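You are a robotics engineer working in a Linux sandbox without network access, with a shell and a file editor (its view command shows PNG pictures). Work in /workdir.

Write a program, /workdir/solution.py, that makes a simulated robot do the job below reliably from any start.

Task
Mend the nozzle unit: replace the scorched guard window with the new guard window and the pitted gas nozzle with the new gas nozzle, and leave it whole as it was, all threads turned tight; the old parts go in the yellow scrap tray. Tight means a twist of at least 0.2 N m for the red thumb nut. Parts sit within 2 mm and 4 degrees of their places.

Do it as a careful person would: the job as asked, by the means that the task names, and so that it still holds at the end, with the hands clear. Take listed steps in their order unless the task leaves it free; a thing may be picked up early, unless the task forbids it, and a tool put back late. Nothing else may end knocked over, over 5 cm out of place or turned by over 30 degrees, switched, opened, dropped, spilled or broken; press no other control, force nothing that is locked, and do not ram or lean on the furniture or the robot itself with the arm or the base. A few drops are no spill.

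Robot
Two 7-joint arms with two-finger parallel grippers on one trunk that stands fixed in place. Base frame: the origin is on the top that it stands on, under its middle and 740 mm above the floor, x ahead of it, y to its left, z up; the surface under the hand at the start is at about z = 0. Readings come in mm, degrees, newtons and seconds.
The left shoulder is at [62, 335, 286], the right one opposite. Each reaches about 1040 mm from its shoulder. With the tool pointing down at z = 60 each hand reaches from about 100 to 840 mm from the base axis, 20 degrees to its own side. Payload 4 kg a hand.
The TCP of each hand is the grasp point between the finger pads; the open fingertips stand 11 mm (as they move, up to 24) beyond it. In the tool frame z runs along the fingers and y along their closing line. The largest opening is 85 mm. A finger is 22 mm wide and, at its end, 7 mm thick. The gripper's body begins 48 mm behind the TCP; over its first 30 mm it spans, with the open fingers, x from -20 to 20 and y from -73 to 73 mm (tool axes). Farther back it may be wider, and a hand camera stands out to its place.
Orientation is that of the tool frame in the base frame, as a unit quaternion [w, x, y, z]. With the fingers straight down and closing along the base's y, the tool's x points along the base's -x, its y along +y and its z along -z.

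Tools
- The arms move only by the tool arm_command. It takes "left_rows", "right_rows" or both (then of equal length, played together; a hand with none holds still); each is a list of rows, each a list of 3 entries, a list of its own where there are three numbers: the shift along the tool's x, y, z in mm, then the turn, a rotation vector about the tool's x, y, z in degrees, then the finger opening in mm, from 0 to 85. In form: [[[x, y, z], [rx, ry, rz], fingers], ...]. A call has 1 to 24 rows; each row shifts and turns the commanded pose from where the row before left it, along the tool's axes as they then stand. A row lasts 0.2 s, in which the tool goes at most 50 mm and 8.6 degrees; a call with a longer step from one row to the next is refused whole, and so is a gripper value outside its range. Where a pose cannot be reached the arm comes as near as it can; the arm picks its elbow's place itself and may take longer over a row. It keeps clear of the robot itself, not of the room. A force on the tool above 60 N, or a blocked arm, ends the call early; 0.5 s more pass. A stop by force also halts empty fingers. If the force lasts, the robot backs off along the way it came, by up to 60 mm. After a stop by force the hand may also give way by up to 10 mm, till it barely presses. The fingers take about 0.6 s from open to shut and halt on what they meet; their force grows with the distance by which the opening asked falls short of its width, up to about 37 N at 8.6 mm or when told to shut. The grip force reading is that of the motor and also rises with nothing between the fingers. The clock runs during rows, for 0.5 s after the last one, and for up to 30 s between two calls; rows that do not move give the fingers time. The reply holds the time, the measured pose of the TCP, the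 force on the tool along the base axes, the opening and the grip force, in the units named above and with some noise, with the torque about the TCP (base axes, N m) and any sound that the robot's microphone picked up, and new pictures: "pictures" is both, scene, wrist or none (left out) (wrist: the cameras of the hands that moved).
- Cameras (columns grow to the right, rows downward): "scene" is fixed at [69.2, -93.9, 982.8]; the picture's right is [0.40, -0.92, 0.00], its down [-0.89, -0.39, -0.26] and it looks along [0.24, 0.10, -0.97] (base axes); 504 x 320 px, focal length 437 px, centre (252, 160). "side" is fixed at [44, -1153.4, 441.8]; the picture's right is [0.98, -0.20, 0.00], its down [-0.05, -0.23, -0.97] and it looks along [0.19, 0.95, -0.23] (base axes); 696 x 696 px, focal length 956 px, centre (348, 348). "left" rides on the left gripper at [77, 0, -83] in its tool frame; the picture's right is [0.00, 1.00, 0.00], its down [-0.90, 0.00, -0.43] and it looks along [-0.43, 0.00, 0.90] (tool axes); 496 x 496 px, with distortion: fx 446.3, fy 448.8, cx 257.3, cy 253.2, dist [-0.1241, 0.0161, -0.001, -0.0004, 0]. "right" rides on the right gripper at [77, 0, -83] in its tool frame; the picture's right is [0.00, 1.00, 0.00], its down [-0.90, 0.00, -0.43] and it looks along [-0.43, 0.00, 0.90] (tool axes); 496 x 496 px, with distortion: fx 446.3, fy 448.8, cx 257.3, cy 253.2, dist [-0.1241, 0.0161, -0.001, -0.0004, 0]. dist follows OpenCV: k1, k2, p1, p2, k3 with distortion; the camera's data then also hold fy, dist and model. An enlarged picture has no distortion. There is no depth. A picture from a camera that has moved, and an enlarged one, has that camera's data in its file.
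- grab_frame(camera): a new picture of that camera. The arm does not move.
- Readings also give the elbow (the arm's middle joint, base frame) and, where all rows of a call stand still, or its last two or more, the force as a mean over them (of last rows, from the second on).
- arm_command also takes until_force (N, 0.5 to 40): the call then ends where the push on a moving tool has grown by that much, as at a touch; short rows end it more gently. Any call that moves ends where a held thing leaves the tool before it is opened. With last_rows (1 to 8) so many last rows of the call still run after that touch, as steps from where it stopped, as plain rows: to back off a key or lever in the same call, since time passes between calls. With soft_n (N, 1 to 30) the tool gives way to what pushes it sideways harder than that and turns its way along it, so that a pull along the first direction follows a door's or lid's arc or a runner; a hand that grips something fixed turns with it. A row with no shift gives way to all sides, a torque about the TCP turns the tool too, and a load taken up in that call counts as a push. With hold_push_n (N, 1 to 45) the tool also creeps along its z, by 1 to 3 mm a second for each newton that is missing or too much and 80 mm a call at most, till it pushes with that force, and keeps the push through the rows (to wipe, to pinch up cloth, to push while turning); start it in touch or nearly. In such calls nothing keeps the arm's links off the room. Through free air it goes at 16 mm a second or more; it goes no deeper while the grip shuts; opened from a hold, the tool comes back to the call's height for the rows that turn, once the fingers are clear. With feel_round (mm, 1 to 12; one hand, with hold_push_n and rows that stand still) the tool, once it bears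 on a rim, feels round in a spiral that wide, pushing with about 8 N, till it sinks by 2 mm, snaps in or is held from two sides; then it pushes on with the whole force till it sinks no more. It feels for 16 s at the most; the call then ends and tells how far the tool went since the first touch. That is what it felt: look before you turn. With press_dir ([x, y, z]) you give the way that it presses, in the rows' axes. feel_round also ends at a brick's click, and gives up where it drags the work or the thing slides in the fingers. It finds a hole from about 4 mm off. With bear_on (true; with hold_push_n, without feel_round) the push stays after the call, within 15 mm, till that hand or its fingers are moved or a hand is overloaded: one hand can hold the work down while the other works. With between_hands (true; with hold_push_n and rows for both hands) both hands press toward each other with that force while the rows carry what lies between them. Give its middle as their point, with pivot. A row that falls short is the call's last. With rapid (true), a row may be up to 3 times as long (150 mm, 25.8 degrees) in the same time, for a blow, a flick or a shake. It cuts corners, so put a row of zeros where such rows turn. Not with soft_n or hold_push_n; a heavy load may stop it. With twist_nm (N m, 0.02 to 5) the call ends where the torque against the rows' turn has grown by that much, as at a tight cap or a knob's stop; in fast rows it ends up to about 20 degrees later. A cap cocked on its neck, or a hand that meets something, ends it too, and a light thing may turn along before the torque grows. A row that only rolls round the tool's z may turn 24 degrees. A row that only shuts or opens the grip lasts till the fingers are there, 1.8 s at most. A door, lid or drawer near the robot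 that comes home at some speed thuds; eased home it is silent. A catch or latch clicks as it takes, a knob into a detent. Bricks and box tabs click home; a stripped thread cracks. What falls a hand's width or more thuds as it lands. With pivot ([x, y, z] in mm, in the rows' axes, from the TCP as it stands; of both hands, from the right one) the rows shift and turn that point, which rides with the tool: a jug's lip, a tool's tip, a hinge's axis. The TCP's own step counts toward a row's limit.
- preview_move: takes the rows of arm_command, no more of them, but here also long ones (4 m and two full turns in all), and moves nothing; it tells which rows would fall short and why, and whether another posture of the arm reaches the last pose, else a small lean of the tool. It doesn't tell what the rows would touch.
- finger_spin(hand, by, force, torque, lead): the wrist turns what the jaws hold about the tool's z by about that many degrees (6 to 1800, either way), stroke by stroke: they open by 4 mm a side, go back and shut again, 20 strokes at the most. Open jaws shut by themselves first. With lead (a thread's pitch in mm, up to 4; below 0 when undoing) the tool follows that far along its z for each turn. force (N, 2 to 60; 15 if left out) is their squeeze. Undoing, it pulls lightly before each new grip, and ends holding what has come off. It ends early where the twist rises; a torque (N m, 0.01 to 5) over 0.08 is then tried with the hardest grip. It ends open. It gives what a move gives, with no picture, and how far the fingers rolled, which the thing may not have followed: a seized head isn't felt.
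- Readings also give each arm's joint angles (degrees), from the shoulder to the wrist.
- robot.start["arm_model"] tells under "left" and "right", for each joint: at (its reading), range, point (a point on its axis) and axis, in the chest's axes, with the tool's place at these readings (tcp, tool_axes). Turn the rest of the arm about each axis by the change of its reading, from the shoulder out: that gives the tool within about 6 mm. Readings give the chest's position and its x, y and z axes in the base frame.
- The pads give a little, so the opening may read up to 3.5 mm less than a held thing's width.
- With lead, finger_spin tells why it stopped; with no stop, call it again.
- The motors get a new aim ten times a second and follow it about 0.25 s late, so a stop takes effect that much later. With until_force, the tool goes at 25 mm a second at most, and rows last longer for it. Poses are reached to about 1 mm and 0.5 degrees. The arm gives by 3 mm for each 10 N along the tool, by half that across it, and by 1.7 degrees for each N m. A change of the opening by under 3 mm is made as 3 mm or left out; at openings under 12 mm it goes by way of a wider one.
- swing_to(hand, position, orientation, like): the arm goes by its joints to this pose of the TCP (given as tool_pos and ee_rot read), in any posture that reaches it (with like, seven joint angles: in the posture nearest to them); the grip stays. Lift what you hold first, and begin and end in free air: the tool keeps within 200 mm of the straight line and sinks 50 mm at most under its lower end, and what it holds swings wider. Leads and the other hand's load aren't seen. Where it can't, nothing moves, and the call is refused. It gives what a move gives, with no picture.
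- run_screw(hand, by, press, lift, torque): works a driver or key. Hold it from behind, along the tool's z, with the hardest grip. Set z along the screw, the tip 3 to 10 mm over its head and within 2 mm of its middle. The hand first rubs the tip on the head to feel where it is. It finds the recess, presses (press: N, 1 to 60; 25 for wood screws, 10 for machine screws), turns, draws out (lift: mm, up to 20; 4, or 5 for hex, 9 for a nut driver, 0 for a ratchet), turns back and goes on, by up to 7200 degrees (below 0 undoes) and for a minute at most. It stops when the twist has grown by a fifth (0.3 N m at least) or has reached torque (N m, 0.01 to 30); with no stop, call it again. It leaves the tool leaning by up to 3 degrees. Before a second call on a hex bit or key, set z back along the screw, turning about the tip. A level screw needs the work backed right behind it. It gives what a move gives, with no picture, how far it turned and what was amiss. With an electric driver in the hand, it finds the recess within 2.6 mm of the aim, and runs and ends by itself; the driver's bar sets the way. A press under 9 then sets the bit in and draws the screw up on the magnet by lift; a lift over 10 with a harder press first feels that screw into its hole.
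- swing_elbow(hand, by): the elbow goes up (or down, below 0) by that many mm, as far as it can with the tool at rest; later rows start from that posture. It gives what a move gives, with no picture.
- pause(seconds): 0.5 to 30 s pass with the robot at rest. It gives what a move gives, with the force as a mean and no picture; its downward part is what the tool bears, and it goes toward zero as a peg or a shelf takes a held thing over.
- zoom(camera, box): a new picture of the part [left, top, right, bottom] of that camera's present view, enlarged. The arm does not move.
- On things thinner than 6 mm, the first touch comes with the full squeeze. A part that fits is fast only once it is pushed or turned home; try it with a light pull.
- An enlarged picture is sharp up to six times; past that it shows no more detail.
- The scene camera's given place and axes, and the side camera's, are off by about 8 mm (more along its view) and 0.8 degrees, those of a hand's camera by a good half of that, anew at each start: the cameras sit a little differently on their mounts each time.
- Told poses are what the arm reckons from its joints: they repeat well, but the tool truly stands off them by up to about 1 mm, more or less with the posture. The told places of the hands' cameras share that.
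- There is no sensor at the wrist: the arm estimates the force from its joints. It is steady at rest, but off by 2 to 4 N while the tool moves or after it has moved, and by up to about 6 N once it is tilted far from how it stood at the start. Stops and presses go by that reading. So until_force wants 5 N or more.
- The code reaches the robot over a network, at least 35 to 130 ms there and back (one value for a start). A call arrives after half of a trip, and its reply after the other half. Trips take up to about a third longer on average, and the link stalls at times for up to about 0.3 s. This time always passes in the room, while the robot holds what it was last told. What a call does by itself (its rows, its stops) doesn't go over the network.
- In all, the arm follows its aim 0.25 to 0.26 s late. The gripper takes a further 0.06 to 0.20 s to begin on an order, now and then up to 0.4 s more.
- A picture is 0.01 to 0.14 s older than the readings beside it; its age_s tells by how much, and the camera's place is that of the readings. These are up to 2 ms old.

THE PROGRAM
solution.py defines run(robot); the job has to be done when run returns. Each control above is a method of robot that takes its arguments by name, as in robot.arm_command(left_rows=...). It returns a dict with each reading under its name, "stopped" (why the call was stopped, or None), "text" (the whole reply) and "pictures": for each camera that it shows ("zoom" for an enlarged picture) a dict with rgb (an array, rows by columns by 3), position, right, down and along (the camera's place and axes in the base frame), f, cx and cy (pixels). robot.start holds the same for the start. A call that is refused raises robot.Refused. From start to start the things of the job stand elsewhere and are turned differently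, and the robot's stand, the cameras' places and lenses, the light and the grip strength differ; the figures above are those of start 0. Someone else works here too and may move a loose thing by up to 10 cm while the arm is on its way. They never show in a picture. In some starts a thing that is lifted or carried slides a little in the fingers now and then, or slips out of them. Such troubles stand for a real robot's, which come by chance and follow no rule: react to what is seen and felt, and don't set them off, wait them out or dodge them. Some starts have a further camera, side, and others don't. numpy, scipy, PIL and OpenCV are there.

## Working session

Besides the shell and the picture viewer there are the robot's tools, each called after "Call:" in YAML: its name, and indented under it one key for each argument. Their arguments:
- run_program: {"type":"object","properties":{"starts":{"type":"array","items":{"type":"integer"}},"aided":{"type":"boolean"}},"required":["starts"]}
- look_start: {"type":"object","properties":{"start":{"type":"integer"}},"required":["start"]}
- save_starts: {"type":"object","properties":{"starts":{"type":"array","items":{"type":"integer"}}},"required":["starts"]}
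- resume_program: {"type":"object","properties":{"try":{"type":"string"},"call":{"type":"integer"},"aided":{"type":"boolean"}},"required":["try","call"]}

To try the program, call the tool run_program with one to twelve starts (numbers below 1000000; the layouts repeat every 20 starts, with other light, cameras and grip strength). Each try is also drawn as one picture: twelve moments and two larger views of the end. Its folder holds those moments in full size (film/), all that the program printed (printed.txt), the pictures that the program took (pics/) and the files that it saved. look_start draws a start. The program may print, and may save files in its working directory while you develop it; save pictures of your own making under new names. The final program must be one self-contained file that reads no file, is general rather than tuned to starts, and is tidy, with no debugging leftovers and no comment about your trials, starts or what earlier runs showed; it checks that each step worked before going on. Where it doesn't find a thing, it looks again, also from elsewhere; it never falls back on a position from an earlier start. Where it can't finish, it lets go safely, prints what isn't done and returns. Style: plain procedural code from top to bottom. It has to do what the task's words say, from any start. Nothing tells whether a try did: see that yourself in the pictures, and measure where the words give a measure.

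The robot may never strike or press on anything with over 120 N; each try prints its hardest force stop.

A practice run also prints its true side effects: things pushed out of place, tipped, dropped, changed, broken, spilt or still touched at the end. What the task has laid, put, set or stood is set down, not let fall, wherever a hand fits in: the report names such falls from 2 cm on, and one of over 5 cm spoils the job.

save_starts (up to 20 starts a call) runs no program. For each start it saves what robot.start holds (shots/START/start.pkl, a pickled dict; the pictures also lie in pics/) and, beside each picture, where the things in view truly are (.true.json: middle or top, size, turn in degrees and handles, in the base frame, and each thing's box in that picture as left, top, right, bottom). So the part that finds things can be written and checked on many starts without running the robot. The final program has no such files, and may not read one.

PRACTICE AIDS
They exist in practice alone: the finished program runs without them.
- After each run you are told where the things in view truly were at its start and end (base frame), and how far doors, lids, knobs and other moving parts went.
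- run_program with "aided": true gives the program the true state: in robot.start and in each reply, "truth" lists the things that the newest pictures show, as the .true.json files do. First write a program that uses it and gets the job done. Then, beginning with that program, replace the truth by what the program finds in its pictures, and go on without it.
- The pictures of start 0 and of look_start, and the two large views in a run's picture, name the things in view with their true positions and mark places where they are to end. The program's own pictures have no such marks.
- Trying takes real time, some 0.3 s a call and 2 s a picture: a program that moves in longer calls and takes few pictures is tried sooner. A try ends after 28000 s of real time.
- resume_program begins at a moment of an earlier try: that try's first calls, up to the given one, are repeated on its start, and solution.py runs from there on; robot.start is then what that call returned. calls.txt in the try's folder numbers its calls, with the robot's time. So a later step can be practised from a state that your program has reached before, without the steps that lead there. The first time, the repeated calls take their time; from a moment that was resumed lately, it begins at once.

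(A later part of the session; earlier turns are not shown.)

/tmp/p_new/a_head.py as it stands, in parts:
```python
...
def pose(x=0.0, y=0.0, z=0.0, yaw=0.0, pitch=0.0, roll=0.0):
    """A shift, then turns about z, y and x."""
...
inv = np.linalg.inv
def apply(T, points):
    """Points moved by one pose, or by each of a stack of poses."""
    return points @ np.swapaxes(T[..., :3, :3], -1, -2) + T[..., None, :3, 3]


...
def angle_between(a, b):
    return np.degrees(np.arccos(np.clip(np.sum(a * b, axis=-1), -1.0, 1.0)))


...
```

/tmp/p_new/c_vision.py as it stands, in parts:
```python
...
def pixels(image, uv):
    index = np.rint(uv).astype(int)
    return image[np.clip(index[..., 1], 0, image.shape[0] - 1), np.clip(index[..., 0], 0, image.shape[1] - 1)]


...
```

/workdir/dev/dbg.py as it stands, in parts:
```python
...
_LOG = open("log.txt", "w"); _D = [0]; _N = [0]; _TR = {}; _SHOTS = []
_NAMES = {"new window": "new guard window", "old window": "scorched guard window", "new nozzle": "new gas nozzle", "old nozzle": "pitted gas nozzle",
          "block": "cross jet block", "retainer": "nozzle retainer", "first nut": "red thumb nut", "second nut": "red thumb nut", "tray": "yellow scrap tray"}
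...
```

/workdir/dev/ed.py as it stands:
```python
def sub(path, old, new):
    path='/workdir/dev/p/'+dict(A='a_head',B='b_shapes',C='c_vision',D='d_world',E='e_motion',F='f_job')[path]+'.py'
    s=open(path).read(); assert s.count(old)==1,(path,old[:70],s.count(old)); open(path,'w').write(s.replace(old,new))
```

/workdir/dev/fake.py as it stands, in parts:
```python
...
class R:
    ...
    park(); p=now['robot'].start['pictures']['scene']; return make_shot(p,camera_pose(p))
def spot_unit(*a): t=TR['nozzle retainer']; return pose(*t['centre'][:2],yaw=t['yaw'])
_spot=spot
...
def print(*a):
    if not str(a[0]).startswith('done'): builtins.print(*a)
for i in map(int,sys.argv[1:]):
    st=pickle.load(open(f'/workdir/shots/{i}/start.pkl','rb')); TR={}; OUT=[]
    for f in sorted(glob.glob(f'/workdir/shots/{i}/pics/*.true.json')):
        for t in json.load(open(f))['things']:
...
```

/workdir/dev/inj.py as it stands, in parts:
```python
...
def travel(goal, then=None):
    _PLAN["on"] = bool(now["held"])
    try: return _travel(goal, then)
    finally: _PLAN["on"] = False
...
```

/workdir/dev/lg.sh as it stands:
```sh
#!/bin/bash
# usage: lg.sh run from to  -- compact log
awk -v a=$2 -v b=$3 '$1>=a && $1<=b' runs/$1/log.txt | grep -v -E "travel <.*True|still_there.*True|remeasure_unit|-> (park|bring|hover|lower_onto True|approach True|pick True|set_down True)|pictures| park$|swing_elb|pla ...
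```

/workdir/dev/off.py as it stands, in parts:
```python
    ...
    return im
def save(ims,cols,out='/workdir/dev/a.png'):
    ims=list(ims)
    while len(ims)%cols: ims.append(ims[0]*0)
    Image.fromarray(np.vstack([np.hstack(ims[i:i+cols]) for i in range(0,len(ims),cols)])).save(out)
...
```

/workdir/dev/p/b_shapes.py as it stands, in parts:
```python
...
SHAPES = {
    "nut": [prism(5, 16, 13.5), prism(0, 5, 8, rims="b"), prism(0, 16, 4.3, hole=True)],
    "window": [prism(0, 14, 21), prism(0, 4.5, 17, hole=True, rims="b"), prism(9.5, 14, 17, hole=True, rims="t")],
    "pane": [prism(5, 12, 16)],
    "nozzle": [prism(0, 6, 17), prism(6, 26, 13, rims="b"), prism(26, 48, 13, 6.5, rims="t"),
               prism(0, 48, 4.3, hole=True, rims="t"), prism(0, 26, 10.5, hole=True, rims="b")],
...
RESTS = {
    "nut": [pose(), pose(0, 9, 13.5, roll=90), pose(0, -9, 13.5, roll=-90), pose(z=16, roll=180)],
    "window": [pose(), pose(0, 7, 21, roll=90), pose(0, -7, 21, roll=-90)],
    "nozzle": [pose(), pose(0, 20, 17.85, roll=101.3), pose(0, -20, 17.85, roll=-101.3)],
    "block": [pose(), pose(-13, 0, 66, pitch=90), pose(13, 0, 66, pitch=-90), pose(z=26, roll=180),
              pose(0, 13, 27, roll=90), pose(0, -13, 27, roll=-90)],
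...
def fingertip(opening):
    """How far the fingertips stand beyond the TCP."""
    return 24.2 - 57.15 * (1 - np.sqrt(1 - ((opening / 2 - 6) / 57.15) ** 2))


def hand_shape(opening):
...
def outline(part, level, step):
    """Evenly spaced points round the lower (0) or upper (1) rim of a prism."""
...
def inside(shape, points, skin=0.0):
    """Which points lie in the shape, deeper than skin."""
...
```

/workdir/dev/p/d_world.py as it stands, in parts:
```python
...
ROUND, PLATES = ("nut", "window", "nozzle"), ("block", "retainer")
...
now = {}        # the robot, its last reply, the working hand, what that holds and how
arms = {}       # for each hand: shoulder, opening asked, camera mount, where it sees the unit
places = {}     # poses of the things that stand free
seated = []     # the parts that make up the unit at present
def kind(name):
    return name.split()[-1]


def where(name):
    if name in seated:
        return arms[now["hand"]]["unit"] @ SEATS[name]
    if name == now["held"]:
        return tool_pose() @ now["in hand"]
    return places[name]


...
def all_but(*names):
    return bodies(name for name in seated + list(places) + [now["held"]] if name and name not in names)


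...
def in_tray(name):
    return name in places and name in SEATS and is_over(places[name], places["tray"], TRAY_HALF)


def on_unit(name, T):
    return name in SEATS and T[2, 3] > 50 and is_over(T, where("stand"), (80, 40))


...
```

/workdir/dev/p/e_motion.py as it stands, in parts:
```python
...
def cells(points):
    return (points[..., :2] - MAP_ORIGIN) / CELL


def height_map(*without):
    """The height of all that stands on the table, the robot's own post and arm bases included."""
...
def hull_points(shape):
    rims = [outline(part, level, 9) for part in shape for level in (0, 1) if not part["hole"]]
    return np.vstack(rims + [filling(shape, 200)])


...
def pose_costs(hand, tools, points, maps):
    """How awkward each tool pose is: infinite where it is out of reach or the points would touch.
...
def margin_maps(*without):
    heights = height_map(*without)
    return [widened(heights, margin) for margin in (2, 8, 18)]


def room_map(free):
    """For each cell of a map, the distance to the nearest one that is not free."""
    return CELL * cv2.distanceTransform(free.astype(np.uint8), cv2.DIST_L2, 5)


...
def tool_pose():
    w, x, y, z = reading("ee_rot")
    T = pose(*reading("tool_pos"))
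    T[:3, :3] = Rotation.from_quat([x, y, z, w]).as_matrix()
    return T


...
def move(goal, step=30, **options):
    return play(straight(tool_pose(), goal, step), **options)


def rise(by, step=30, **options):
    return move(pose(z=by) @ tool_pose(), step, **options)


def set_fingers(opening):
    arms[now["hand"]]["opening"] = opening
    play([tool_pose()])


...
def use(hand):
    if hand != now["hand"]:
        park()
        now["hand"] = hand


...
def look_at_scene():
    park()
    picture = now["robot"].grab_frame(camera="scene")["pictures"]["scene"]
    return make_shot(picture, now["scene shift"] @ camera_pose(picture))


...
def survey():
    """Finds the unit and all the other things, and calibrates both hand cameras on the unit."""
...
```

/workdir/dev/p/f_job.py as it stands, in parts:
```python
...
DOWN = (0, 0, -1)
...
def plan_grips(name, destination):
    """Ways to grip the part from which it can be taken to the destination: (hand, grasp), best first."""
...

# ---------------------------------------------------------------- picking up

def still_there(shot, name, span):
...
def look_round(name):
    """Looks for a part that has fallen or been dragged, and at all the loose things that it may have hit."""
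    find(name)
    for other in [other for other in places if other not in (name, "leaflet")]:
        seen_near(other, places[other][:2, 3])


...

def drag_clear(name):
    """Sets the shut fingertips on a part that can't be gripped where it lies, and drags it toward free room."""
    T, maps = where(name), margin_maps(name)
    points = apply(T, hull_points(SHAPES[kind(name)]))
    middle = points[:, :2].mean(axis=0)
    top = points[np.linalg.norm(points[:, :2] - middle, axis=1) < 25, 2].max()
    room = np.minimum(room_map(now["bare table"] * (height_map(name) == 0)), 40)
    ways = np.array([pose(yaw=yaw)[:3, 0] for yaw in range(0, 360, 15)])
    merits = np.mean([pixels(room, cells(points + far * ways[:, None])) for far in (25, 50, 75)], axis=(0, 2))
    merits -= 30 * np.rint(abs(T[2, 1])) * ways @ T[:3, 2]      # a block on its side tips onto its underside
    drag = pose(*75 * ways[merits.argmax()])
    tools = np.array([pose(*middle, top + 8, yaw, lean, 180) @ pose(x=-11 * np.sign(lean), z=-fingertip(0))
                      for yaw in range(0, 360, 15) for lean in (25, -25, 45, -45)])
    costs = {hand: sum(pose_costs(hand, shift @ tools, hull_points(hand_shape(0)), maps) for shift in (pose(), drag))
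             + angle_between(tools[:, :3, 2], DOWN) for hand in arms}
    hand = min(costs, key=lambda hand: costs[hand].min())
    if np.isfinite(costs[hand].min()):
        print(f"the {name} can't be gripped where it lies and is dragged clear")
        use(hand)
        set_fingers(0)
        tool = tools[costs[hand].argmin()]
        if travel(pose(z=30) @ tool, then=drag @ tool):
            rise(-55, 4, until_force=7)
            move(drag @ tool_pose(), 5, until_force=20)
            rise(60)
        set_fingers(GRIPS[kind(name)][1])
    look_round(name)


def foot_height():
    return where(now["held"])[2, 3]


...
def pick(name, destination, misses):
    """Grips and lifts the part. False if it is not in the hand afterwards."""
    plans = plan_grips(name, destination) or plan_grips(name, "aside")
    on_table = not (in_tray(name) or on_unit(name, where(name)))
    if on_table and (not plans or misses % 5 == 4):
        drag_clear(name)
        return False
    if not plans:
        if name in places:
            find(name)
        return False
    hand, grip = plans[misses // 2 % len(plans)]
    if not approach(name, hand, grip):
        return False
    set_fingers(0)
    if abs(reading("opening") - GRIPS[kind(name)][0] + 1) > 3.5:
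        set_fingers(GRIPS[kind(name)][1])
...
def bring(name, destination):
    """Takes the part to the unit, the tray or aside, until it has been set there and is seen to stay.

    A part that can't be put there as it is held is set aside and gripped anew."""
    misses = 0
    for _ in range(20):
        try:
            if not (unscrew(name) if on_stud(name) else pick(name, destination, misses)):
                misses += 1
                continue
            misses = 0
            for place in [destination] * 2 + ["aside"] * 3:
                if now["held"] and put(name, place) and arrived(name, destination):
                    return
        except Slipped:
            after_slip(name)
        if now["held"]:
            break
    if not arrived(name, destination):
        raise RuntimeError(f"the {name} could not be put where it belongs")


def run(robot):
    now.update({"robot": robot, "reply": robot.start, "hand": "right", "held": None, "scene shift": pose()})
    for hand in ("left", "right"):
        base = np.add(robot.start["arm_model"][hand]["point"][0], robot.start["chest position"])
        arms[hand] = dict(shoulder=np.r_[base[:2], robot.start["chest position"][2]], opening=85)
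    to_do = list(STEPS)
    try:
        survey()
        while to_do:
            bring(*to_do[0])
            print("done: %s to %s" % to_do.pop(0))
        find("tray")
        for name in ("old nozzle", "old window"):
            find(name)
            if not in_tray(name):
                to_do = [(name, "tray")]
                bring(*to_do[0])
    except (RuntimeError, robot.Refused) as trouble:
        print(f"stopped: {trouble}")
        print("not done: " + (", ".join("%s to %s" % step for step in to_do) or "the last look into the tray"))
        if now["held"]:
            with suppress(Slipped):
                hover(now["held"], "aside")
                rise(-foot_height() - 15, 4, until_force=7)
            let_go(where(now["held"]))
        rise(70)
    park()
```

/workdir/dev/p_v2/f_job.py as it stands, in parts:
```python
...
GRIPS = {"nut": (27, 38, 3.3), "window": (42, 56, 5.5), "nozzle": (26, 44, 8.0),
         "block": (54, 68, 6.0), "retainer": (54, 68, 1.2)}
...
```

```bash
cd /workdir && sed -i '0,/^np.set_printoptions/s//import warnings as _w; _w.simplefilter("ignore")\nnp.set_printoptions/' dev/dbg.py; dev/lg.sh 014_start8 125 190 190 | grep -v "^[0-9]* measure " | head -70
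```

```text
125 * L 2 <252.5 -198.0 43.0|-9.2 40.2> o 27.9 F [-0.9 3.2 -0.8] Tz 0.20 j7 -57 el 362,53,382 
126 measure_held shot -> True <-0.0 -13.9 26.7|90.0 -50.0> 
126 set_down first nut aside
126 hover first nut aside
128 * L 17 <199.1 -102.6 51.4|30.1 -50.1> o 27.9 F [-1.2 -0.7 -0.6] Tz -0.18 j7 -150 el 18,-30,500 
129 measure_held shot -> True <-0.1 -13.9 26.7|90.0 -49.8> 
129 lower_onto <210.9 -95.3 0.0|-60.0 0.0 0.0>
130 * L 3 {uf: 9} <198.4 -101.9 36.7|30.2 -49.9> o 27.9 F [-1. -0.8 -0.1] Tz -0.22 j7 -150 el 18,-36,489 
131 * L 8 {uf: 6} <198.8 -102.3 25.4|30.2 -49.7> o 27.9 F [-0.4 -0.1 0.9] Tz -0.18 j7 -150 el 18,-40,482 TOUCH7
132 * L 1 <198.9 -102.3 25.4|30.2 -49.7> o 38.1 F [0. 0. 0.2] Tz -0.19 j7 -150 el 18,-40,482 
133 * L 3 <198.7 -102.1 91.3|30.1 -49.4> o 38.1 F [-0.4 -0.5 -0.2] Tz -0.12 j7 -146 el 21,-13,527 
134 back_in_seat shot first nut -> False 
134 bring second nut aside
134 unscrew second nut
134 approach second nut left <0.0 0.0 27.0|-105.3 0.0>
135 * L 1 <198.7 -102.1 91.2|30.2 -49.6> o 38.1 F [-0.4 -0.5 0. ] Tz -0.13 j7 -146 el 21,-13,526 
137 * L 24 <304.1 -83.9 170.6|-143.5 -11.5> o 38.1 F [-0.2 1.1 1.8] Tz 0.10 j7 -69 el 149,125,642 
138 * L 8 <334.9 -72.6 190.0|164.8 -0.0> o 38.1 F [-1.1 0.5 0. ] Tz 0.01 j7 -26 el 128,116,642 
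140 * L 3 <335.9 -71.2 146.1|164.4 -0.0> o 38.1 F [-0.5 -0.5 1.2] Tz 0.07 j7 -24 el 136,99,629 
142 * L 5 {uf: 9} <335.9 -70.8 124.8|164.4 0.1> o 38.1 F [-0.2 -1.2 2.1] Tz 0.03 j7 -23 el 141,90,622 
144 * L 1 <335.8 -71.7 125.4|164.3 0.1> o 27.9 F [-0.1 -2.4 2.5] Tz 0.01 j7 -23 el 141,90,622 
145 * L 12 <335.5 -71.7 125.8|-0.5 0.1> o 27.9 F [-2. -1.7 2.5] Tz -0.08 j7 -176 el 55,-91,296 left hand out of reach, approached as far as the arm can: row 9 (row 9: joint 6, 7 at its end (
146 * L 1 <335.3 -70.6 126.1|-0.5 0.1> o 36.4 F [-1.8 1.3 2.4] Tz -0.03 j7 -175 el 54,-91,297 
147 * L 12 <336.1 -70.5 125.8|79.4 0.1> o 36.4 F [-2.1 1.6 2. ] Tz -0.01 j7 72 el 109,63,607 
148 * L 1 <336.0 -70.3 125.8|79.4 0.2> o 27.5 F [-3.1 1.8 2.9] Tz 0.03 j7 72 el 109,63,607 
149 * L 12 <336.5 -71.7 126.7|-0.5 -0.3> o 27.5 F [ 0.9 -2.8 -0.5] Tz 0.04 j7 -175 el 51,-91,303 
150 * L 1 <335.6 -70.7 126.7|-0.5 0.2> o 36.4 F [-0.3 -1.1 0.7] Tz 0.10 j7 -176 el 52,-91,304 
151 * L 12 <336.1 -70.6 126.8|79.3 0.2> o 36.4 F [ 0.6 -0.1 2.1] Tz 0.00 j7 73 el 103,58,604 
152 * L 1 <335.9 -70.3 126.9|79.4 0.3> o 27.9 F [ 0.1 -0.7 2.4] Tz -0.04 j7 73 el 103,58,604 
153 * L 12 <336.7 -71.7 128.0|-0.3 -0.2> o 27.9 F [ 0.3 -2.7 1.4] Tz -0.03 j7 -176 el 52,-91,304 
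154 * L 1 <335.6 -70.5 128.0|-0.5 0.1> o 36.4 F [-0.7 0.5 1.1] Tz 0.04 j7 -175 el 52,-91,305 
155 * L 12 <336.3 -70.4 128.6|79.4 0.1> o 36.4 F [-1.7 1.5 -0.1] Tz 0.04 j7 73 el 101,58,604 
156 * L 1 <335.9 -70.4 128.6|79.4 0.1> o 27.5 F [-2.6 1.8 0.5] Tz 0.01 j7 73 el 100,58,604 
157 * L 12 <336.7 -71.7 129.4|-0.3 -0.2> o 27.5 F [ 0.8 -1.1 -0.1] Tz 0.06 j7 -176 el 52,-91,304 
158 * L 1 <336.6 -71.7 129.4|-0.3 -0.3> o 27.5 F [ 2.3 -2.4 -5.8] Tz -0.01 j7 -176 el 54,-91,300 
159 * L 1 <336.6 -71.6 129.4|-0.3 -0.3> o 27.5 F [-0.3 -1.8 0.4] Tz 0.02 j7 -176 el 53,-91,301 
159 on_thread -> True 
160 * L 1 <336.5 -70.8 129.6|-0.3 -0.2> o 36.0 F [-2. 0.7 0.8] Tz -0.05 j7 -176 el 54,-91,301 
161 * L 12 <336.2 -70.5 129.1|79.6 0.2> o 36.0 F [-1.1 1.5 -0.5] Tz -0.03 j7 71 el 111,66,610 
162 * L 1 <336.0 -70.5 128.0|79.7 0.2> o 27.9 F [-0.6 1.1 1.2] Tz -0.09 j7 71 el 111,66,609 
163 * L 12 <336.4 -71.6 129.1|-0.3 -0.3> o 27.9 F [ 0.6 -1.8 -1.1] Tz 0.08 j7 -176 el 52,-91,303 
164 * L 1 <336.5 -71.6 129.2|-0.3 -0.1> o 27.9 F [ 1.2 -2.6 -8.7] Tz 0.12 j7 -176 el 54,-91,300 
165 * L 1 <336.5 -71.5 129.2|-0.3 -0.0> o 27.9 F [ 0.1 -1.7 -3. ] Tz 0.15 j7 -176 el 55,-91,301 
165 on_thread -> True 
166 * L 1 <336.5 -71.6 129.2|-0.2 -0.0> o 36.4 F [-1. 0.7 0.1] Tz 0.12 j7 -176 el 55,-91,301 
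167 * L 12 <335.8 -71.1 130.9|79.4 0.2> o 36.4 F [0.2 1.1 2.9] Tz -0.03 j7 74 el 98,56,603 
168 * L 1 <336.1 -70.7 131.1|79.6 0.1> o 27.5 F [-0.6 0.7 3.1] Tz -0.07 j7 74 el 98,56,603 
169 * L 12 <336.5 -71.6 132.0|-0.5 -0.3> o 27.5 F [ 1. 0.4 -1.4] Tz -0.17 j7 -176 el 52,-91,305 
170 * L 1 <336.5 -71.5 132.0|-0.3 -0.3> o 27.5 F [ 2.4 -1. -6.8] Tz -0.15 j7 -176 el 52,-91,306 
171 * L 1 <336.5 -71.5 132.0|-0.3 -0.3> o 27.5 F [ 2.1 0.5 -1.6] Tz -0.14 j7 -176 el 54,-91,301 
171 on_thread -> True 
172 * L 1 <335.7 -70.4 131.9|-0.6 0.1> o 36.4 F [0.5 2.2 0. ] Tz 0.04 j7 -175 el 55,-91,302 
173 * L 12 <335.6 -70.7 131.2|79.4 0.2> o 36.4 F [-1.4 1.6 0.6] Tz -0.04 j7 74 el 98,56,603 
174 * L 1 <335.8 -70.8 131.3|79.6 0.2> o 27.9 F [0.1 1.7 0.4] Tz -0.09 j7 74 el 98,56,603 
175 * L 12 <336.2 -71.6 132.1|-0.6 -0.3> o 27.9 F [ 1. -0.6 0.7] Tz -0.04 j7 -175 el 52,-91,305 
176 * L 1 <336.2 -71.6 132.1|-0.6 -0.3> o 27.9 F [-0.1 -1.6 -4.6] Tz 0.00 j7 -176 el 52,-91,306 
177 * L 1 <336.3 -71.6 132.1|-0.6 -0.3> o 27.9 F [-0.8 -0.4 1. ] Tz 0.03 j7 -175 el 54,-91,302 
177 on_thread -> True 
178 * L 1 <336.1 -70.6 132.1|-0.6 -0.3> o 36.4 F [-1.7 1.6 0.5] Tz 0.03 j7 -175 el 54,-91,302 
179 * L 12 <336.3 -70.5 132.4|79.5 0.3> o 36.4 F [1. 1.1 0.5] Tz 0.00 j7 74 el 98,56,603 
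180 * L 1 <335.9 -70.4 132.6|79.6 0.3> o 27.5 F [-0.7 2. 1.4] Tz 0.01 j7 74 el 98,56,603 
181 * L 12 <336.7 -71.4 133.5|-0.3 -0.3> o 27.5 F [ 0.6 -1.3 1.3] Tz -0.25 j7 -176 el 53,-91,305 
182 * L 1 <336.4 -70.0 135.9|-0.3 -0.1> o 27.5 F [-0.3 1.1 0.8] Tz -0.14 j7 -176 el 54,-90,308 
183 * L 1 <336.4 -71.3 133.2|-0.5 -0.2> o 27.5 F [ 0.8 -1. 0.5] Tz 0.04 j7 -175 el 53,-91,306 
183 on_thread -> False 
183 take second nut <0.0 0.0 27.0|0.0 0.0> -> None <-0.0 0.8 35.2|90.0 0.0> 
184 * L 2 <336.2 -70.1 146.9|-0.3 -0.2> o 27.5 F [-0.9 0.8 0.3] Tz -0.04 j7 -176 el 54,-90,318 
184 -> unscrew True 
184 set_down second nut aside
184 hover second nut aside
```

```bash
cd /workdir && dev/lg.sh 014_start2 173 250 190 | grep -v -E "^[0-9]* (measure |back_in|look_over|-> look_over)" | head -70
```

```text
174 * R 10 <273.7 47.6 135.8|178.9 0.0> o 36.5 F [ 2.7 1.3 -2.5] Tz 0.26 j7 73 el 359,-231,565 heard: thud
174 PRINT INJECT second nut <269.9 8.4 125.4|91.3 -0.2 -0.1>
175 * R 1 <274.4 46.6 135.9|178.9 -0.0> o 0.0 F [ 2.7 0.7 -2.2] Tz 0.25 j7 73 el 359,-232,565 
175 PRINT the second nut slipped out of the fingers
176 * R 3 <274.4 46.6 135.9|178.9 -0.0> o 0.0 F [ 2.7 0.7 -2.3] Tz 0.26 j7 73 el 359,-232,565 
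177 * R 1 <274.4 46.6 135.9|178.9 -0.0> o 38.0 F [ 2.7 0.6 -2.2] Tz 0.26 j7 73 el 359,-232,565 
177 find second nut
179 * R 6 <224.1 60.3 240.1|165.2 0.2> o 38.0 F [ 1.5 0. -1.6] Tz 0.07 j7 63 el 295,-236,622 
180 spot shot second nut -> True <256.2 -19.6 22.0|88.9 0.0>ERR [ 1.2 -0.6 -2. ] yaw 0.0 tilt 180 
180 -> find None 
182 * R 12 <232.8 -244.5 239.5|120.1 -0.4> o 38.0 F [-0.1 1.2 0.3] Tz 0.10 j7 53 el 123,-521,656 
183 spot shot tray -> True <258.4 -288.8 0.0|78.8 0.0 -0.0>ERR [ 0.4 -0.8 0. ] yaw -0.2 tilt 0 
185 * R 20 <203.7 252.9 236.8|-15.2 -0.4> o 38.0 F [ 0.1 0.4 -0.3] Tz 0.00 j7 -100 el 178,-56,583 
186 spot shot new window -> True <153.2 265.6 -0.0|-0.0 -0.0 0.0>ERR [ 0.2 -0.4 -0. ] yaw 0.0 tilt 0 
188 * R 8 <351.6 89.5 240.3|-15.2 0.0> o 38.0 F [ 0.9 2.1 -2.3] Tz -0.08 j7 -80 el 231,-186,642 
189 spot shot new nozzle -> True <301.7 102.8 -0.0|-0.0 0.0 0.0>ERR [-0.3 -0.2 -0. ] yaw 0.0 tilt 0 
191 * R 5 <235.4 90.2 240.3|-15.2 -0.1> o 38.0 F [2.5 0.1 0.9] Tz -0.07 j7 -92 el 177,-195,667 
192 spot shot first nut -> True <185.4 104.0 0.0|-120.0 -0.0 -0.0>ERR [ 0.4 -0. 0. ] yaw 0.0 tilt 0 
192 pick second nut aside 0
192 drag_clear second nut
192 find second nut
194 * R 6 <306.4 -33.0 239.4|-14.6 0.1> o 38.0 F [-1.3 -1.4 -0.4] Tz 0.11 j7 -72 el 163,-275,690 
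195 spot shot second nut -> True <253.9 -19.5 22.0|88.9 -0.0>ERR [-1.1 -0.5 -2. ] yaw 0.0 tilt 180 
195 -> find None 
197 * R 10 <307.1 -302.0 240.7|-14.9 0.0> o 38.0 F [ 0.8 0.2 -1.8] Tz 0.08 j7 -20 el 36,-335,706 
198 spot shot tray -> True <257.9 -288.1 0.0|78.6 0.0 0.0>ERR [-0.1 -0.1 0. ] yaw -0.4 tilt 0 
200 * R 22 <204.6 252.3 240.5|-14.9 -0.1> o 38.0 F [-0.4 -0.3 -1.8] Tz 0.01 j7 -98 el 173,-58,586 
201 spot shot new window -> True <153.1 265.6 -0.0|-0.0 -0.0 0.0>ERR [ 0.1 -0.4 -0. ] yaw 0.0 tilt 0 
203 * R 8 <350.3 88.3 240.1|-15.2 -0.0> o 38.0 F [ 1.5 1.3 -0.5] Tz 0.33 j7 -79 el 224,-183,645 
204 spot shot new nozzle -> True <302.0 102.7 -0.0|-0.0 0.0 0.0>ERR [-0. -0.3 -0. ] yaw 0.0 tilt 0 
206 * R 5 <234.9 90.9 240.5|-15.2 -0.1> o 38.0 F [ 0.4 0.2 -1.3] Tz 0.03 j7 -91 el 170,-193,668 
207 spot shot first nut -> True <185.5 104.0 0.0|-120.0 -0.0 -0.0>ERR [0.5 0. 0. ] yaw 0.0 tilt 0 
207 -> drag_clear None 
207 -> pick False 
207 pick second nut aside 1
207 drag_clear second nut
207 find second nut
209 * R 6 <304.0 -32.7 239.1|-14.8 0.1> o 38.0 F [-1.9 2.4 -0.9] Tz 0.10 j7 -72 el 157,-272,691 
210 spot shot second nut -> True <254.5 -19.6 22.0|88.9 -0.0>ERR [-0.5 -0.6 -2. ] yaw 0.0 tilt 180 
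210 -> find None 
212 * R 10 <306.5 -301.2 239.5|-15.2 -0.2> o 38.0 F [0.4 0.1 0.1] Tz 0.19 j7 -21 el 34,-336,706 
213 spot shot tray -> True <258.0 -288.2 0.0|78.7 -0.0 0.0>ERR [ 0. -0.2 0. ] yaw -0.3 tilt 0 
215 * R 22 <200.7 251.6 239.3|-14.8 0.1> o 38.0 F [ 0.9 -0.1 -1.6] Tz 0.10 j7 -97 el 165,-58,589 
216 spot shot new window -> True <153.2 265.4 -0.0|-0.0 -0.0 0.0>ERR [ 0.2 -0.6 -0. ] yaw 0.0 tilt 0 
218 * R 8 <351.8 89.3 241.1|-14.8 -0.1> o 38.0 F [ 2.6 -0.2 -1.7] Tz 0.07 j7 -77 el 218,-179,645 
219 spot shot new nozzle -> True <301.8 102.6 -0.0|-0.0 0.0 0.0>ERR [-0.2 -0.4 -0. ] yaw 0.0 tilt 0 
221 * R 5 <235.7 91.2 240.7|-14.8 -0.3> o 38.0 F [ 1.8 0.6 -1.7] Tz 0.02 j7 -90 el 164,-191,669 
222 spot shot first nut -> True <185.4 103.8 0.0|-120.0 -0.0 -0.0>ERR [ 0.4 -0.2 0. ] yaw 0.0 tilt 0 
222 -> drag_clear None 
222 -> pick False 
222 pick second nut aside 2
222 drag_clear second nut
222 find second nut
224 * R 6 <303.5 -33.1 239.7|-15.3 0.3> o 38.0 F [ 2.1 1.8 -1.9] Tz 0.22 j7 -70 el 150,-268,692 
225 spot shot second nut -> True <254.2 -19.3 22.0|88.9 -0.0>ERR [-0.8 -0.3 -2. ] yaw 0.0 tilt 180 
225 -> find None 
227 * R 10 <306.5 -301.8 240.5|-14.7 0.1> o 38.0 F [ 0. 1.6 -1.7] Tz 0.24 j7 -21 el 36,-338,706 
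228 spot shot tray -> True <257.9 -288.2 0.0|78.8 -0.0 0.0>ERR [-0.1 -0.2 0. ] yaw -0.2 tilt 0 
230 * R 22 <205.1 252.2 239.2|-15.4 0.0> o 38.0 F [ 0.3 -0.6 -2.3] Tz 0.06 j7 -96 el 162,-56,589 
231 spot shot new window -> True <153.2 265.4 -0.0|-0.0 -0.0 -0.0>ERR [ 0.2 -0.6 -0. ] yaw 0.0 tilt 0 
233 * R 8 <352.0 89.4 240.9|-14.9 0.1> o 38.0 F [-0.5 -0.1 -1. ] Tz 0.02 j7 -76 el 213,-177,646 
234 spot shot new nozzle -> True <301.9 102.6 -0.0|-0.0 0.0 -0.0>ERR [-0.1 -0.4 -0. ] yaw 0.0 tilt 0 
236 * R 5 <234.8 90.5 239.5|-14.9 -0.4> o 38.0 F [ 1.7 0.1 -0.5] Tz 0.16 j7 -89 el 159,-189,670 
237 spot shot first nut -> True <185.5 104.0 -0.0|-120.0 0.0 -0.0>ERR [ 0.5 -0. -0. ] yaw 0.0 tilt 0 
237 -> drag_clear None 
237 -> pick False 
237 pick second nut aside 3
237 drag_clear second nut
237 find second nut
239 * R 6 <303.3 -33.3 240.3|-14.9 0.0> o 38.0 F [ 0.2 0.5 -1.1] Tz 0.08 j7 -69 el 146,-265,693 
```

```bash
cd /workdir && cat > dev/sk.sh <<'EOF'
#!/bin/bash
# usage: sk.sh run from to name -- skeleton of a log
awk -v a=$2 -v b=$3 '$1>=a && $1<=b' runs/$1/log.txt | grep -E "PRINT|spot shot $4|plan_grips|-> (approach|set_down|screw_on|unscrew|insert|hover|lower_onto) |drag_clear|\* preview|STOP|out of reach|heard" | grep -v -E "changed by as much|felt|-> drag" | sed -E 's/arm_comma //; s/ +/ /g; s/cpu [0-9.]+//; s/\x27//g; s/^ ?([0-9]+) [0-9.]+/\1/; s/(plan_grips [a-z]+ [a-z]* ?[a-z]+ -> \(\([a-z]+,<[^>]*>).*/\1/' | cut -c1-${5:-150}
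EOF
chmod +x dev/sk.sh; dev/sk.sh 014_start9 153 560 "[a-z]* nut" | head -75
```

```text
154 * R 9 <247.0 223.0 138.9|154.3 0.3 -179.8> o 36.5 F [-1.7 -2.5 -1.4] Tz 0.06 j7 56 el 297,-76,523 heard: thud
154 PRINT INJECT second nut <258.3 210.9 116.7|79.2 -0.0 -0.2>
155 PRINT the second nut slipped out of the fingers
160 spot shot second nut -> True <265.1 211.5 -0.0|64.3 0.0 0.0>ERR [-0.9 0.5 -0. ] yaw 0.0 tilt 0 
172 spot shot first nut -> True <335.0 -19.4 0.0|-80.0 -0.0 0.0>ERR [-1. 0.6 0. ] yaw 0.0 tilt 0 
172 plan_grips second nut aside -> () 
172 plan_grips second nut aside -> () 
172 drag_clear second nut
175 spot shot second nut -> True <265.3 211.6 -0.0|64.3 -0.0 -0.0>ERR [-0.7 0.6 -0. ] yaw 0.0 tilt 0 
187 spot shot first nut -> True <335.1 -19.3 0.0|-80.0 -0.0 0.0>ERR [-0.9 0.7 0. ] yaw 0.0 tilt 0 
187 plan_grips second nut aside -> () 
187 plan_grips second nut aside -> () 
187 drag_clear second nut
190 spot shot second nut -> True <265.3 211.4 0.0|64.3 -0.0 -0.0>ERR [-0.7 0.4 0. ] yaw 0.0 tilt 0 
202 spot shot first nut -> True <334.9 -19.4 0.0|-80.0 -0.0 0.0>ERR [-1.1 0.6 0. ] yaw 0.0 tilt 0 
202 plan_grips second nut aside -> () 
202 plan_grips second nut aside -> () 
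202 drag_clear second nut
205 spot shot second nut -> True <265.2 211.5 0.0|64.3 -0.0 -0.0>ERR [-0.8 0.5 0. ] yaw 0.0 tilt 0 
217 spot shot first nut -> True <335.1 -19.6 0.0|-80.0 -0.0 0.0>ERR [-0.9 0.4 0. ] yaw 0.0 tilt 0 
217 plan_grips second nut aside -> () 
217 plan_grips second nut aside -> () 
217 drag_clear second nut
220 spot shot second nut -> True <265.3 211.4 0.0|64.3 -0.0 -0.0>ERR [-0.7 0.4 0. ] yaw 0.0 tilt 0 
232 spot shot first nut -> True <334.8 -19.4 0.0|-80.0 -0.0 0.0>ERR [-1.2 0.6 0. ] yaw 0.0 tilt 0 
232 plan_grips second nut aside -> () 
232 plan_grips second nut aside -> () 
232 drag_clear second nut
235 spot shot second nut -> True <265.4 211.5 0.0|64.3 -0.0 -0.0>ERR [-0.6 0.5 0. ] yaw 0.0 tilt 0 
247 spot shot first nut -> True <335.0 -19.4 0.0|-80.0 -0.0 0.0>ERR [-1. 0.6 0. ] yaw 0.0 tilt 0 
247 plan_grips second nut aside -> () 
247 plan_grips second nut aside -> () 
247 drag_clear second nut
250 spot shot second nut -> True <265.1 211.5 -0.0|64.3 -0.0 -0.0>ERR [-0.9 0.5 -0. ] yaw 0.0 tilt 0 
262 spot shot first nut -> True <334.9 -19.4 0.0|-80.0 -0.0 0.0>ERR [-1.1 0.6 0. ] yaw 0.0 tilt 0 
262 plan_grips second nut aside -> () 
262 plan_grips second nut aside -> () 
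262 drag_clear second nut
265 spot shot second nut -> True <265.3 211.2 0.0|64.3 0.0 -0.0>ERR [-0.7 0.2 0. ] yaw 0.0 tilt 0 
277 spot shot first nut -> True <335.1 -19.5 0.0|-80.0 -0.0 0.0>ERR [-0.9 0.5 0. ] yaw 0.0 tilt 0 
277 plan_grips second nut aside -> () 
277 plan_grips second nut aside -> () 
277 drag_clear second nut
280 spot shot second nut -> True <265.3 211.5 0.0|64.3 -0.0 -0.0>ERR [-0.7 0.5 0. ] yaw 0.0 tilt 0 
292 spot shot first nut -> True <335.0 -19.5 0.0|-80.0 -0.0 0.0>ERR [-1. 0.5 0. ] yaw 0.0 tilt 0 
292 plan_grips second nut aside -> () 
292 plan_grips second nut aside -> () 
292 drag_clear second nut
295 spot shot second nut -> True <265.3 211.5 0.0|64.3 -0.0 -0.0>ERR [-0.7 0.5 0. ] yaw 0.0 tilt 0 
307 spot shot first nut -> True <335.0 -19.5 0.0|-80.0 -0.0 0.0>ERR [-1. 0.5 0. ] yaw 0.0 tilt 0 
307 plan_grips second nut aside -> () 
307 plan_grips second nut aside -> () 
307 drag_clear second nut
310 spot shot second nut -> True <265.1 211.3 0.0|64.3 -0.0 -0.0>ERR [-0.9 0.3 0. ] yaw 0.0 tilt 0 
322 spot shot first nut -> True <335.1 -19.2 0.0|-80.0 -0.0 0.0>ERR [-0.9 0.8 0. ] yaw 0.0 tilt 0 
322 plan_grips second nut aside -> () 
322 plan_grips second nut aside -> () 
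322 drag_clear second nut
325 spot shot second nut -> True <265.2 211.5 0.0|64.3 -0.0 -0.0>ERR [-0.8 0.5 0. ] yaw 0.0 tilt 0 
337 spot shot first nut -> True <334.8 -19.5 0.0|-80.0 -0.0 0.0>ERR [-1.2 0.5 0. ] yaw 0.0 tilt 0 
337 plan_grips second nut aside -> () 
337 plan_grips second nut aside -> () 
337 drag_clear second nut
340 spot shot second nut -> True <265.1 211.7 0.0|64.3 -0.0 -0.0>ERR [-0.9 0.7 0. ] yaw 0.0 tilt 0 
352 spot shot first nut -> True <335.1 -19.5 0.0|-80.0 -0.0 0.0>ERR [-0.9 0.5 0. ] yaw 0.0 tilt 0 
352 plan_grips second nut aside -> () 
352 plan_grips second nut aside -> () 
352 drag_clear second nut
355 spot shot second nut -> True <265.2 211.6 0.0|64.3 -0.0 -0.0>ERR [-0.8 0.6 0. ] yaw 0.0 tilt 0 
367 spot shot first nut -> True <335.0 -19.7 -0.0|-80.0 -0.0 0.0>ERR [-1. 0.3 -0. ] yaw 0.0 tilt 0 
367 plan_grips second nut aside -> () 
367 plan_grips second nut aside -> () 
367 drag_clear second nut
370 spot shot second nut -> True <265.4 211.4 0.0|64.3 -0.0 -0.0>ERR [-0.6 0.4 0. ] yaw 0.0 tilt 0 
382 spot shot first nut -> True <335.0 -19.3 0.0|-80.0 -0.0 0.0>ERR [-1. 0.7 0. ] yaw 0.0 tilt 0 
```

```bash
cd /workdir && dev/sk.sh 014_start13 255 300 "[a-z]* nut" | head -12; echo; dev/sk.sh 014_start16 76 442 "[a-z]* nut" | head -90
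```

```text
257 * L 11 <335.5 32.2 147.3|92.5 0.1 179.9> o 36.3 F [ 0.1 -0.4 -0.5] Tz 0.09 j7 -132 el 158,184,668 heard: thud
257 PRINT INJECT first nut <338.1 60.9 120.0|-12.4 0.0 0.0>
258 PRINT the first nut slipped out of the fingers
263 spot shot first nut -> True <335.9 59.4 0.0|3.0 0.0 -0.0>ERR [ 0.9 -0.6 0. ] yaw 0.0 tilt 0 
275 spot shot second nut -> True <210.1 -95.0 0.0|-60.0 0.0 -0.0>ERR [ 0.1 -0. 0. ] yaw 0.0 tilt 0 
275 plan_grips first nut unit -> () 
275 plan_grips first nut aside -> () 
275 drag_clear first nut
278 spot shot first nut -> True <335.3 59.3 0.0|3.0 0.0 -0.0>ERR [ 0.3 -0.7 0. ] yaw 0.0 tilt 0 
290 spot shot second nut -> True <210.0 -95.1 0.0|-60.0 0.0 -0.0>ERR [-0. -0.1 0. ] yaw 0.0 tilt 0 
290 plan_grips first nut unit -> () 
290 plan_grips first nut aside -> () 

77 * R 8 <249.6 -41.1 155.3|147.3 0.1 -179.9> o 35.6 F [ 1.1 2.6 -2.4] Tz -0.21 j7 43 el 323,-307,614 heard: thud
77 PRINT INJECT first nut <250.7 -87.3 148.0|68.8 -0.1 -0.2>
78 PRINT the first nut slipped out of the fingers
83 spot shot first nut -> True <303.2 -56.9 -0.0|57.3 -0.0 0.0>ERR [ 0.2 -0.9 -0. ] yaw 0.0 tilt 0 
92 plan_grips first nut aside -> () 
92 plan_grips first nut aside -> () 
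92 drag_clear first nut
95 spot shot first nut -> True <302.8 -56.1 0.0|57.3 0.0 -0.0>ERR [-0.2 -0.1 0. ] yaw 0.0 tilt 0 
104 plan_grips first nut aside -> () 
104 plan_grips first nut aside -> () 
104 drag_clear first nut
107 spot shot first nut -> True <302.7 -56.2 0.0|57.3 0.0 -0.0>ERR [-0.3 -0.2 0. ] yaw 0.0 tilt 0 
116 plan_grips first nut aside -> () 
116 plan_grips first nut aside -> () 
116 drag_clear first nut
119 spot shot first nut -> True <302.8 -56.2 0.0|57.3 0.0 -0.0>ERR [-0.2 -0.2 0. ] yaw 0.0 tilt 0 
128 plan_grips first nut aside -> () 
128 plan_grips first nut aside -> () 
128 drag_clear first nut
131 spot shot first nut -> True <302.8 -56.2 0.0|57.3 0.0 -0.0>ERR [-0.2 -0.2 0. ] yaw 0.0 tilt 0 
140 plan_grips first nut aside -> () 
140 plan_grips first nut aside -> () 
140 drag_clear first nut
143 spot shot first nut -> True <302.7 -55.8 0.0|57.3 0.0 -0.0>ERR [-0.3 0.2 0. ] yaw 0.0 tilt 0 
152 plan_grips first nut aside -> () 
152 plan_grips first nut aside -> () 
152 drag_clear first nut
155 spot shot first nut -> True <302.9 -55.7 0.0|57.3 0.0 -0.0>ERR [-0.1 0.3 0. ] yaw 0.0 tilt 0 
164 plan_grips first nut aside -> () 
164 plan_grips first nut aside -> () 
164 drag_clear first nut
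167 spot shot first nut -> True <303.0 -55.7 0.0|57.3 0.0 -0.0>ERR [-0. 0.3 0. ] yaw 0.0 tilt 0 
176 plan_grips first nut aside -> () 
176 plan_grips first nut aside -> () 
176 drag_clear first nut
179 spot shot first nut -> True <302.8 -55.8 0.0|57.3 0.0 -0.0>ERR [-0.2 0.2 0. ] yaw 0.0 tilt 0 
188 plan_grips first nut aside -> () 
188 plan_grips first nut aside -> () 
188 drag_clear first nut
191 spot shot first nut -> True <302.7 -55.8 0.0|57.3 0.0 -0.0>ERR [-0.3 0.2 0. ] yaw 0.0 tilt 0 
200 plan_grips first nut aside -> () 
200 plan_grips first nut aside -> () 
200 drag_clear first nut
203 spot shot first nut -> True <302.6 -55.9 0.0|57.3 0.0 -0.0>ERR [-0.4 0.1 0. ] yaw 0.0 tilt 0 
212 plan_grips first nut aside -> () 
212 plan_grips first nut aside -> () 
212 drag_clear first nut
215 spot shot first nut -> True <302.8 -55.9 0.0|57.3 0.0 -0.0>ERR [-0.2 0.1 0. ] yaw 0.0 tilt 0 
224 plan_grips first nut aside -> () 
224 plan_grips first nut aside -> () 
224 drag_clear first nut
227 spot shot first nut -> True <302.7 -56.0 0.0|57.3 0.0 -0.0>ERR [-0.3 0. 0. ] yaw 0.0 tilt 0 
236 plan_grips first nut aside -> () 
236 plan_grips first nut aside -> () 
236 drag_clear first nut
239 spot shot first nut -> True <302.7 -56.0 0.0|57.3 0.0 -0.0>ERR [-0.3 0. 0. ] yaw 0.0 tilt 0 
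248 plan_grips first nut aside -> () 
248 plan_grips first nut aside -> () 
248 drag_clear first nut
251 spot shot first nut -> True <302.8 -55.8 0.0|57.3 0.0 -0.0>ERR [-0.2 0.2 0. ] yaw 0.0 tilt 0 
260 plan_grips first nut aside -> () 
260 plan_grips first nut aside -> () 
260 drag_clear first nut
263 spot shot first nut -> True <302.7 -56.0 0.0|57.3 0.0 -0.0>ERR [-0.3 -0. 0. ] yaw 0.0 tilt 0 
272 plan_grips first nut aside -> () 
272 plan_grips first nut aside -> () 
272 drag_clear first nut
275 spot shot first nut -> True <303.0 -55.7 0.0|57.3 0.0 -0.0>ERR [-0. 0.3 0. ] yaw 0.0 tilt 0 
284 plan_grips first nut aside -> () 
284 plan_grips first nut aside -> () 
284 drag_clear first nut
287 spot shot first nut -> True <302.8 -55.8 0.0|57.3 0.0 0.0>ERR [-0.2 0.2 0. ] yaw 0.0 tilt 0 
296 plan_grips first nut aside -> () 
296 plan_grips first nut aside -> () 
296 drag_clear first nut
299 spot shot first nut -> True <302.9 -55.6 0.0|57.3 0.0 0.0>ERR [-0.1 0.4 0. ] yaw 0.0 tilt 0 
308 plan_grips first nut aside -> () 
308 plan_grips first nut aside -> () 
308 drag_clear first nut
311 spot shot first nut -> True <302.8 -55.7 0.0|57.3 0.0 -0.0>ERR [-0.2 0.3 0. ] yaw 0.0 tilt 0 
320 PRINT done: first nut to aside
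329 -> approach True 
364 -> unscrew True 
366 * R 7 <242.4 28.9 105.0|169.8 -0.0 179.9> o 36.3 F [1.2 1.2 0.7] Tz 0.05 j7 131 el 78,-110,644 heard: thud
366 PRINT INJECT second nut <242.7 4.4 110.6|86.5 0.1 -0.0>
367 PRINT the second nut slipped out of the fingers
372 spot shot second nut -> True <240.0 -24.6 16.0|79.8 -0.0 -180.0>ERR [-1. 0.4 -0. ] yaw 0.0 tilt 180 
386 spot shot first nut -> True <302.9 -55.8 0.0|57.3 0.0 -0.0>ERR [-0.1 0.2 0. ] yaw 0.0 tilt 0 
386 plan_grips second nut aside -> ((right,<11.8 -2.1 -10.5|-10.0 -40.0 -0.0>
394 -> approach True 
```

```bash
cd /workdir && cat > dev/cov.py <<'EOF'
# coverage of recovery plans: python3 dev/cov.py NAME REST N layouts...
import sys
_args=sys.argv[1:]; sys.argv=sys.argv[:1]
exec(open('/workdir/dev/fake.py').read())
import matplotlib; matplotlib.use('Agg')
EOF
python3 -c "import matplotlib" ; cat > dev/cov.py <<'EOF'
# coverage of recovery plans: python3 dev/cov.py NAME REST N layouts...
import sys
_args=sys.argv[1:]; sys.argv=sys.argv[:1]
exec(open('/workdir/dev/fake.py').read())
def setup(i):
    global TR,OUT
    st=pickle.load(open(f'/workdir/shots/{i}/start.pkl','rb')); TR={}; OUT=[]
    for f in sorted(glob.glob(f'/workdir/shots/{i}/pics/*.true.json')):
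        for t in json.load(open(f))['things']:
            if 'centre' in t: TR[t['name']]=t
    now.clear(); arms.clear(); places.clear(); seated.clear(); robot=R(st)
    now.update({"robot": robot, "reply": robot.start, "hand": "right", "held": None, "scene shift": pose()})
    for hand in ("left", "right"):
        base = np.add(robot.start["arm_model"][hand]["point"][0], robot.start["chest position"])
        arms[hand] = dict(shoulder=np.r_[base[:2], robot.start["chest position"][2]], opening=85)
    survey()
def drop(name,rest,rng,R_=110):
    U=where('stand'); pts0=hull_points(SHAPES[kind(name)])
    while True:
        r=rng.uniform(30,R_); a=rng.uniform(0,6.283); p=np.array([r*np.cos(a)*1.2,r*np.sin(a)])
        for z in (0,6):
            T=U@pose(*p,z+0.01,rng.uniform(0,360))@RESTS[kind(name)][rest]; pts=apply(T,pts0)
            if z and not(abs(p[0])<60 and abs(p[1])<44): continue
            if not any(inside(s,apply(inv(B),pts)).any() for s,B in all_but(name)): return T
if __name__=='__main__' and _args:
    name=_args[0].replace('_',' '); rest=int(_args[1]); N=int(_args[2]); tot=[]; img=np.full((500,600,3),255,np.uint8)
    for i in map(int,_args[3:]):
        setup(i); rng=np.random.default_rng(i); row=''
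        order=['first nut','second nut','retainer','old nozzle','block','old window']
        for n in order[:order.index(name)+1 if name in order else 6]: seated.remove(n)
        for k in range(N):
            places[name]=drop(name,rest,rng,110 if kind(name) in ROUND else 150); t0=time.time()
            ok=2 if plan_grips(name,'aside') else 1 if ('plan_drag' in globals() and plan_drag(name)) else 0
            tot.append(ok); row+=str(ok); p=(inv(where('stand'))@places[name])[:2,3]
            cv2.circle(img,(int(300+1.6*p[0]),int(250-1.6*p[1])),4,[(0,0,255),(0,180,255),(0,160,0)][ok],-1)
        builtins.print(i,row,end=' | ')
    for part in SHAPES['stand'][:3]: cv2.polylines(img,[np.int32([300,250]+outline(part,0,3)[:,:2]*[1.6,-1.6])],True,(0,0,0))
    cv2.imwrite('/workdir/dev/a.png',img); builtins.print('\nnone/drag/grip',np.bincount(tot,minlength=3))
EOF
time python3 dev/cov.py first_nut 0 12 $(seq 0 19) 2>&1 | grep -v reach
```

```text
6 222022200222 | 7 020200200202 | 8 202200022022 | 9 222222202220 | 10 202220222220 | 11 002220020002 | 12 020220222202 | 13 202222202020 | 14 222222022200 | 15 220222222220 | 16 222020222222 | 17 200220222020 | 18 222220222022 | 19 022222002022 | 
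none/drag/grip [ 73   0 167]Traceback (most recent call last):
  File "<string>", line 1, in <module>
    import matplotlib
ModuleNotFoundError: No module named 'matplotlib'

real	2m8.286s
user	2m0.777s
sys	0m6.680s
```

View /workdir/dev/a.png

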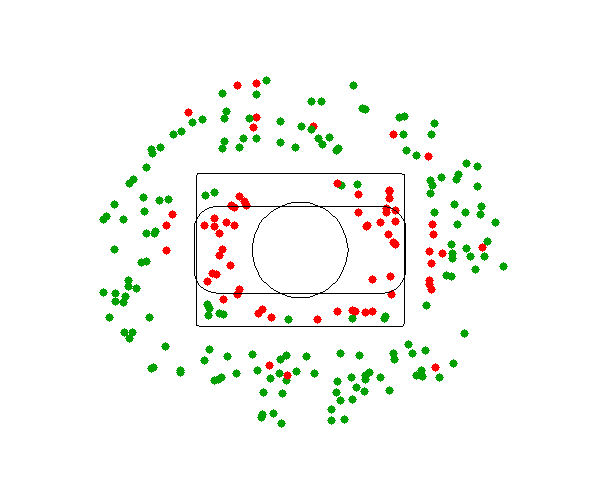

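```bash
cd /workdir && cat > /tmp/e2.py <<'EOF'
exec(open('/workdir/dev/ed.py').read())
s=open('/workdir/dev/p/f_job.py').read()
a=s.index('def drag_clear(name):'); b=s.index('def foot_height():')
s=s[:a]+'''def drag_clear(name):
    """Sets the shut fingertips on a part that can't be gripped where it lies, and drags it toward free room."""
    plan = None if in_tray(name) or on_unit(name, where(name)) else plan_drag(name)
    if plan is None:
        return False
    print(f"the {name} can't be gripped where it lies and is dragged clear")
    hand, tool, drag = plan
    use(hand)
    set_fingers(0)
    if travel(pose(z=30) @ drag @ tool, then=tool):
        if move(tool, 5, until_force=7):
            rise(-25, 3, until_force=7)
        move(drag @ tool_pose(), 5, until_force=20)
        rise(60)
    set_fingers(GRIPS[kind(name)][1])
    look_round(name)
    return True


'''+s[b:]
s=s.replace('''# ---------------------------------------------------------------- picking up
''','''def plan_drag(name):
    """A hand, its pose with an edge of the shut fingertips over the part, and the shift to drag that by; or None."""
    T, maps, points = where(name), margin_maps(name), hull_points(hand_shape(0))
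    behind_tips = points[points[:, 2] < fingertip(0) - 20]      # the tips themselves may reach under the unit
    body = apply(T, hull_points(SHAPES[kind(name)]))
    middle = (body.min(axis=0) + body.max(axis=0))[:2] / 2
    top = body[np.linalg.norm(body[:, :2] - middle, axis=1) < 25, 2].max()
    room = np.minimum(room_map(now["bare table"] * (height_map(name) == 0)), 40)
    ways = np.array([pose(yaw=yaw)[:3, 0] for yaw in range(0, 360, 15)])
    merits = np.mean([pixels(room, cells(body + far * ways[:, None])) for far in (25, 50, 75)], axis=(0, 2))
    merits -= 20 * np.rint(abs(T[2, 1])) * ways @ T[:3, 2]      # a block on its side tips onto its underside
    edges = np.array([pose(0, 0, 0, yaw, lean, 180) @ pose(x=-11 * np.sign(lean), z=-fingertip(0))
                      for yaw in range(0, 360, 10) for lean in (12, -12, 25, -25, 38, -38, 50, -50)])
    for way in ways[np.argsort(-merits)[:8]]:
        tools, drag = pose(*middle + 6 * way[:2], top + 4) @ edges, pose(*70 * way)
        costs = {hand: pose_costs(hand, tools, behind_tips, maps) + pose_costs(hand, drag @ tools, points, maps)
                 + np.abs(angle_between(tools[:, :3, 2], DOWN) - 25) for hand in arms}
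        hand = min(costs, key=lambda hand: costs[hand].min())
        if np.isfinite(costs[hand].min()):
            return hand, tools[costs[hand].argmin()], drag
    return None


# ---------------------------------------------------------------- picking up
''')
open('/workdir/dev/p/f_job.py','w').write(s)
sub('F','''    on_table = not (in_tray(name) or on_unit(name, where(name)))
    if on_table and (not plans or misses % 5 == 4):
        drag_clear(name)
        return False
    if not plans:
''','''    if (not plans or misses % 5 == 4) and drag_clear(name):
        return False
    if not plans:
''')
sub('F','''        if now["held"]:
            break
    if not arrived''','''        if now["held"]:
            break
    if not arrived''')
EOF
python3 /tmp/e2.py; time python3 dev/cov.py first_nut 0 12 $(seq 0 19) 2>&1 | grep -v reach
```

```text
6 222122211222 | 7 021211210202 | 8 212211122122 | 9 222222212221 | 10 202221222221 | 11 012221121112 | 12 121221222212 | 13 212222212121 | 14 222222122211 | 15 221222222221 | 16 222120222222 | 17 211220222121 | 18 222221222122 | 19 122222102022 | 
none/drag/grip [ 12  61 167]
real	2m12.875s
user	2m6.960s
sys	0m5.793s
```

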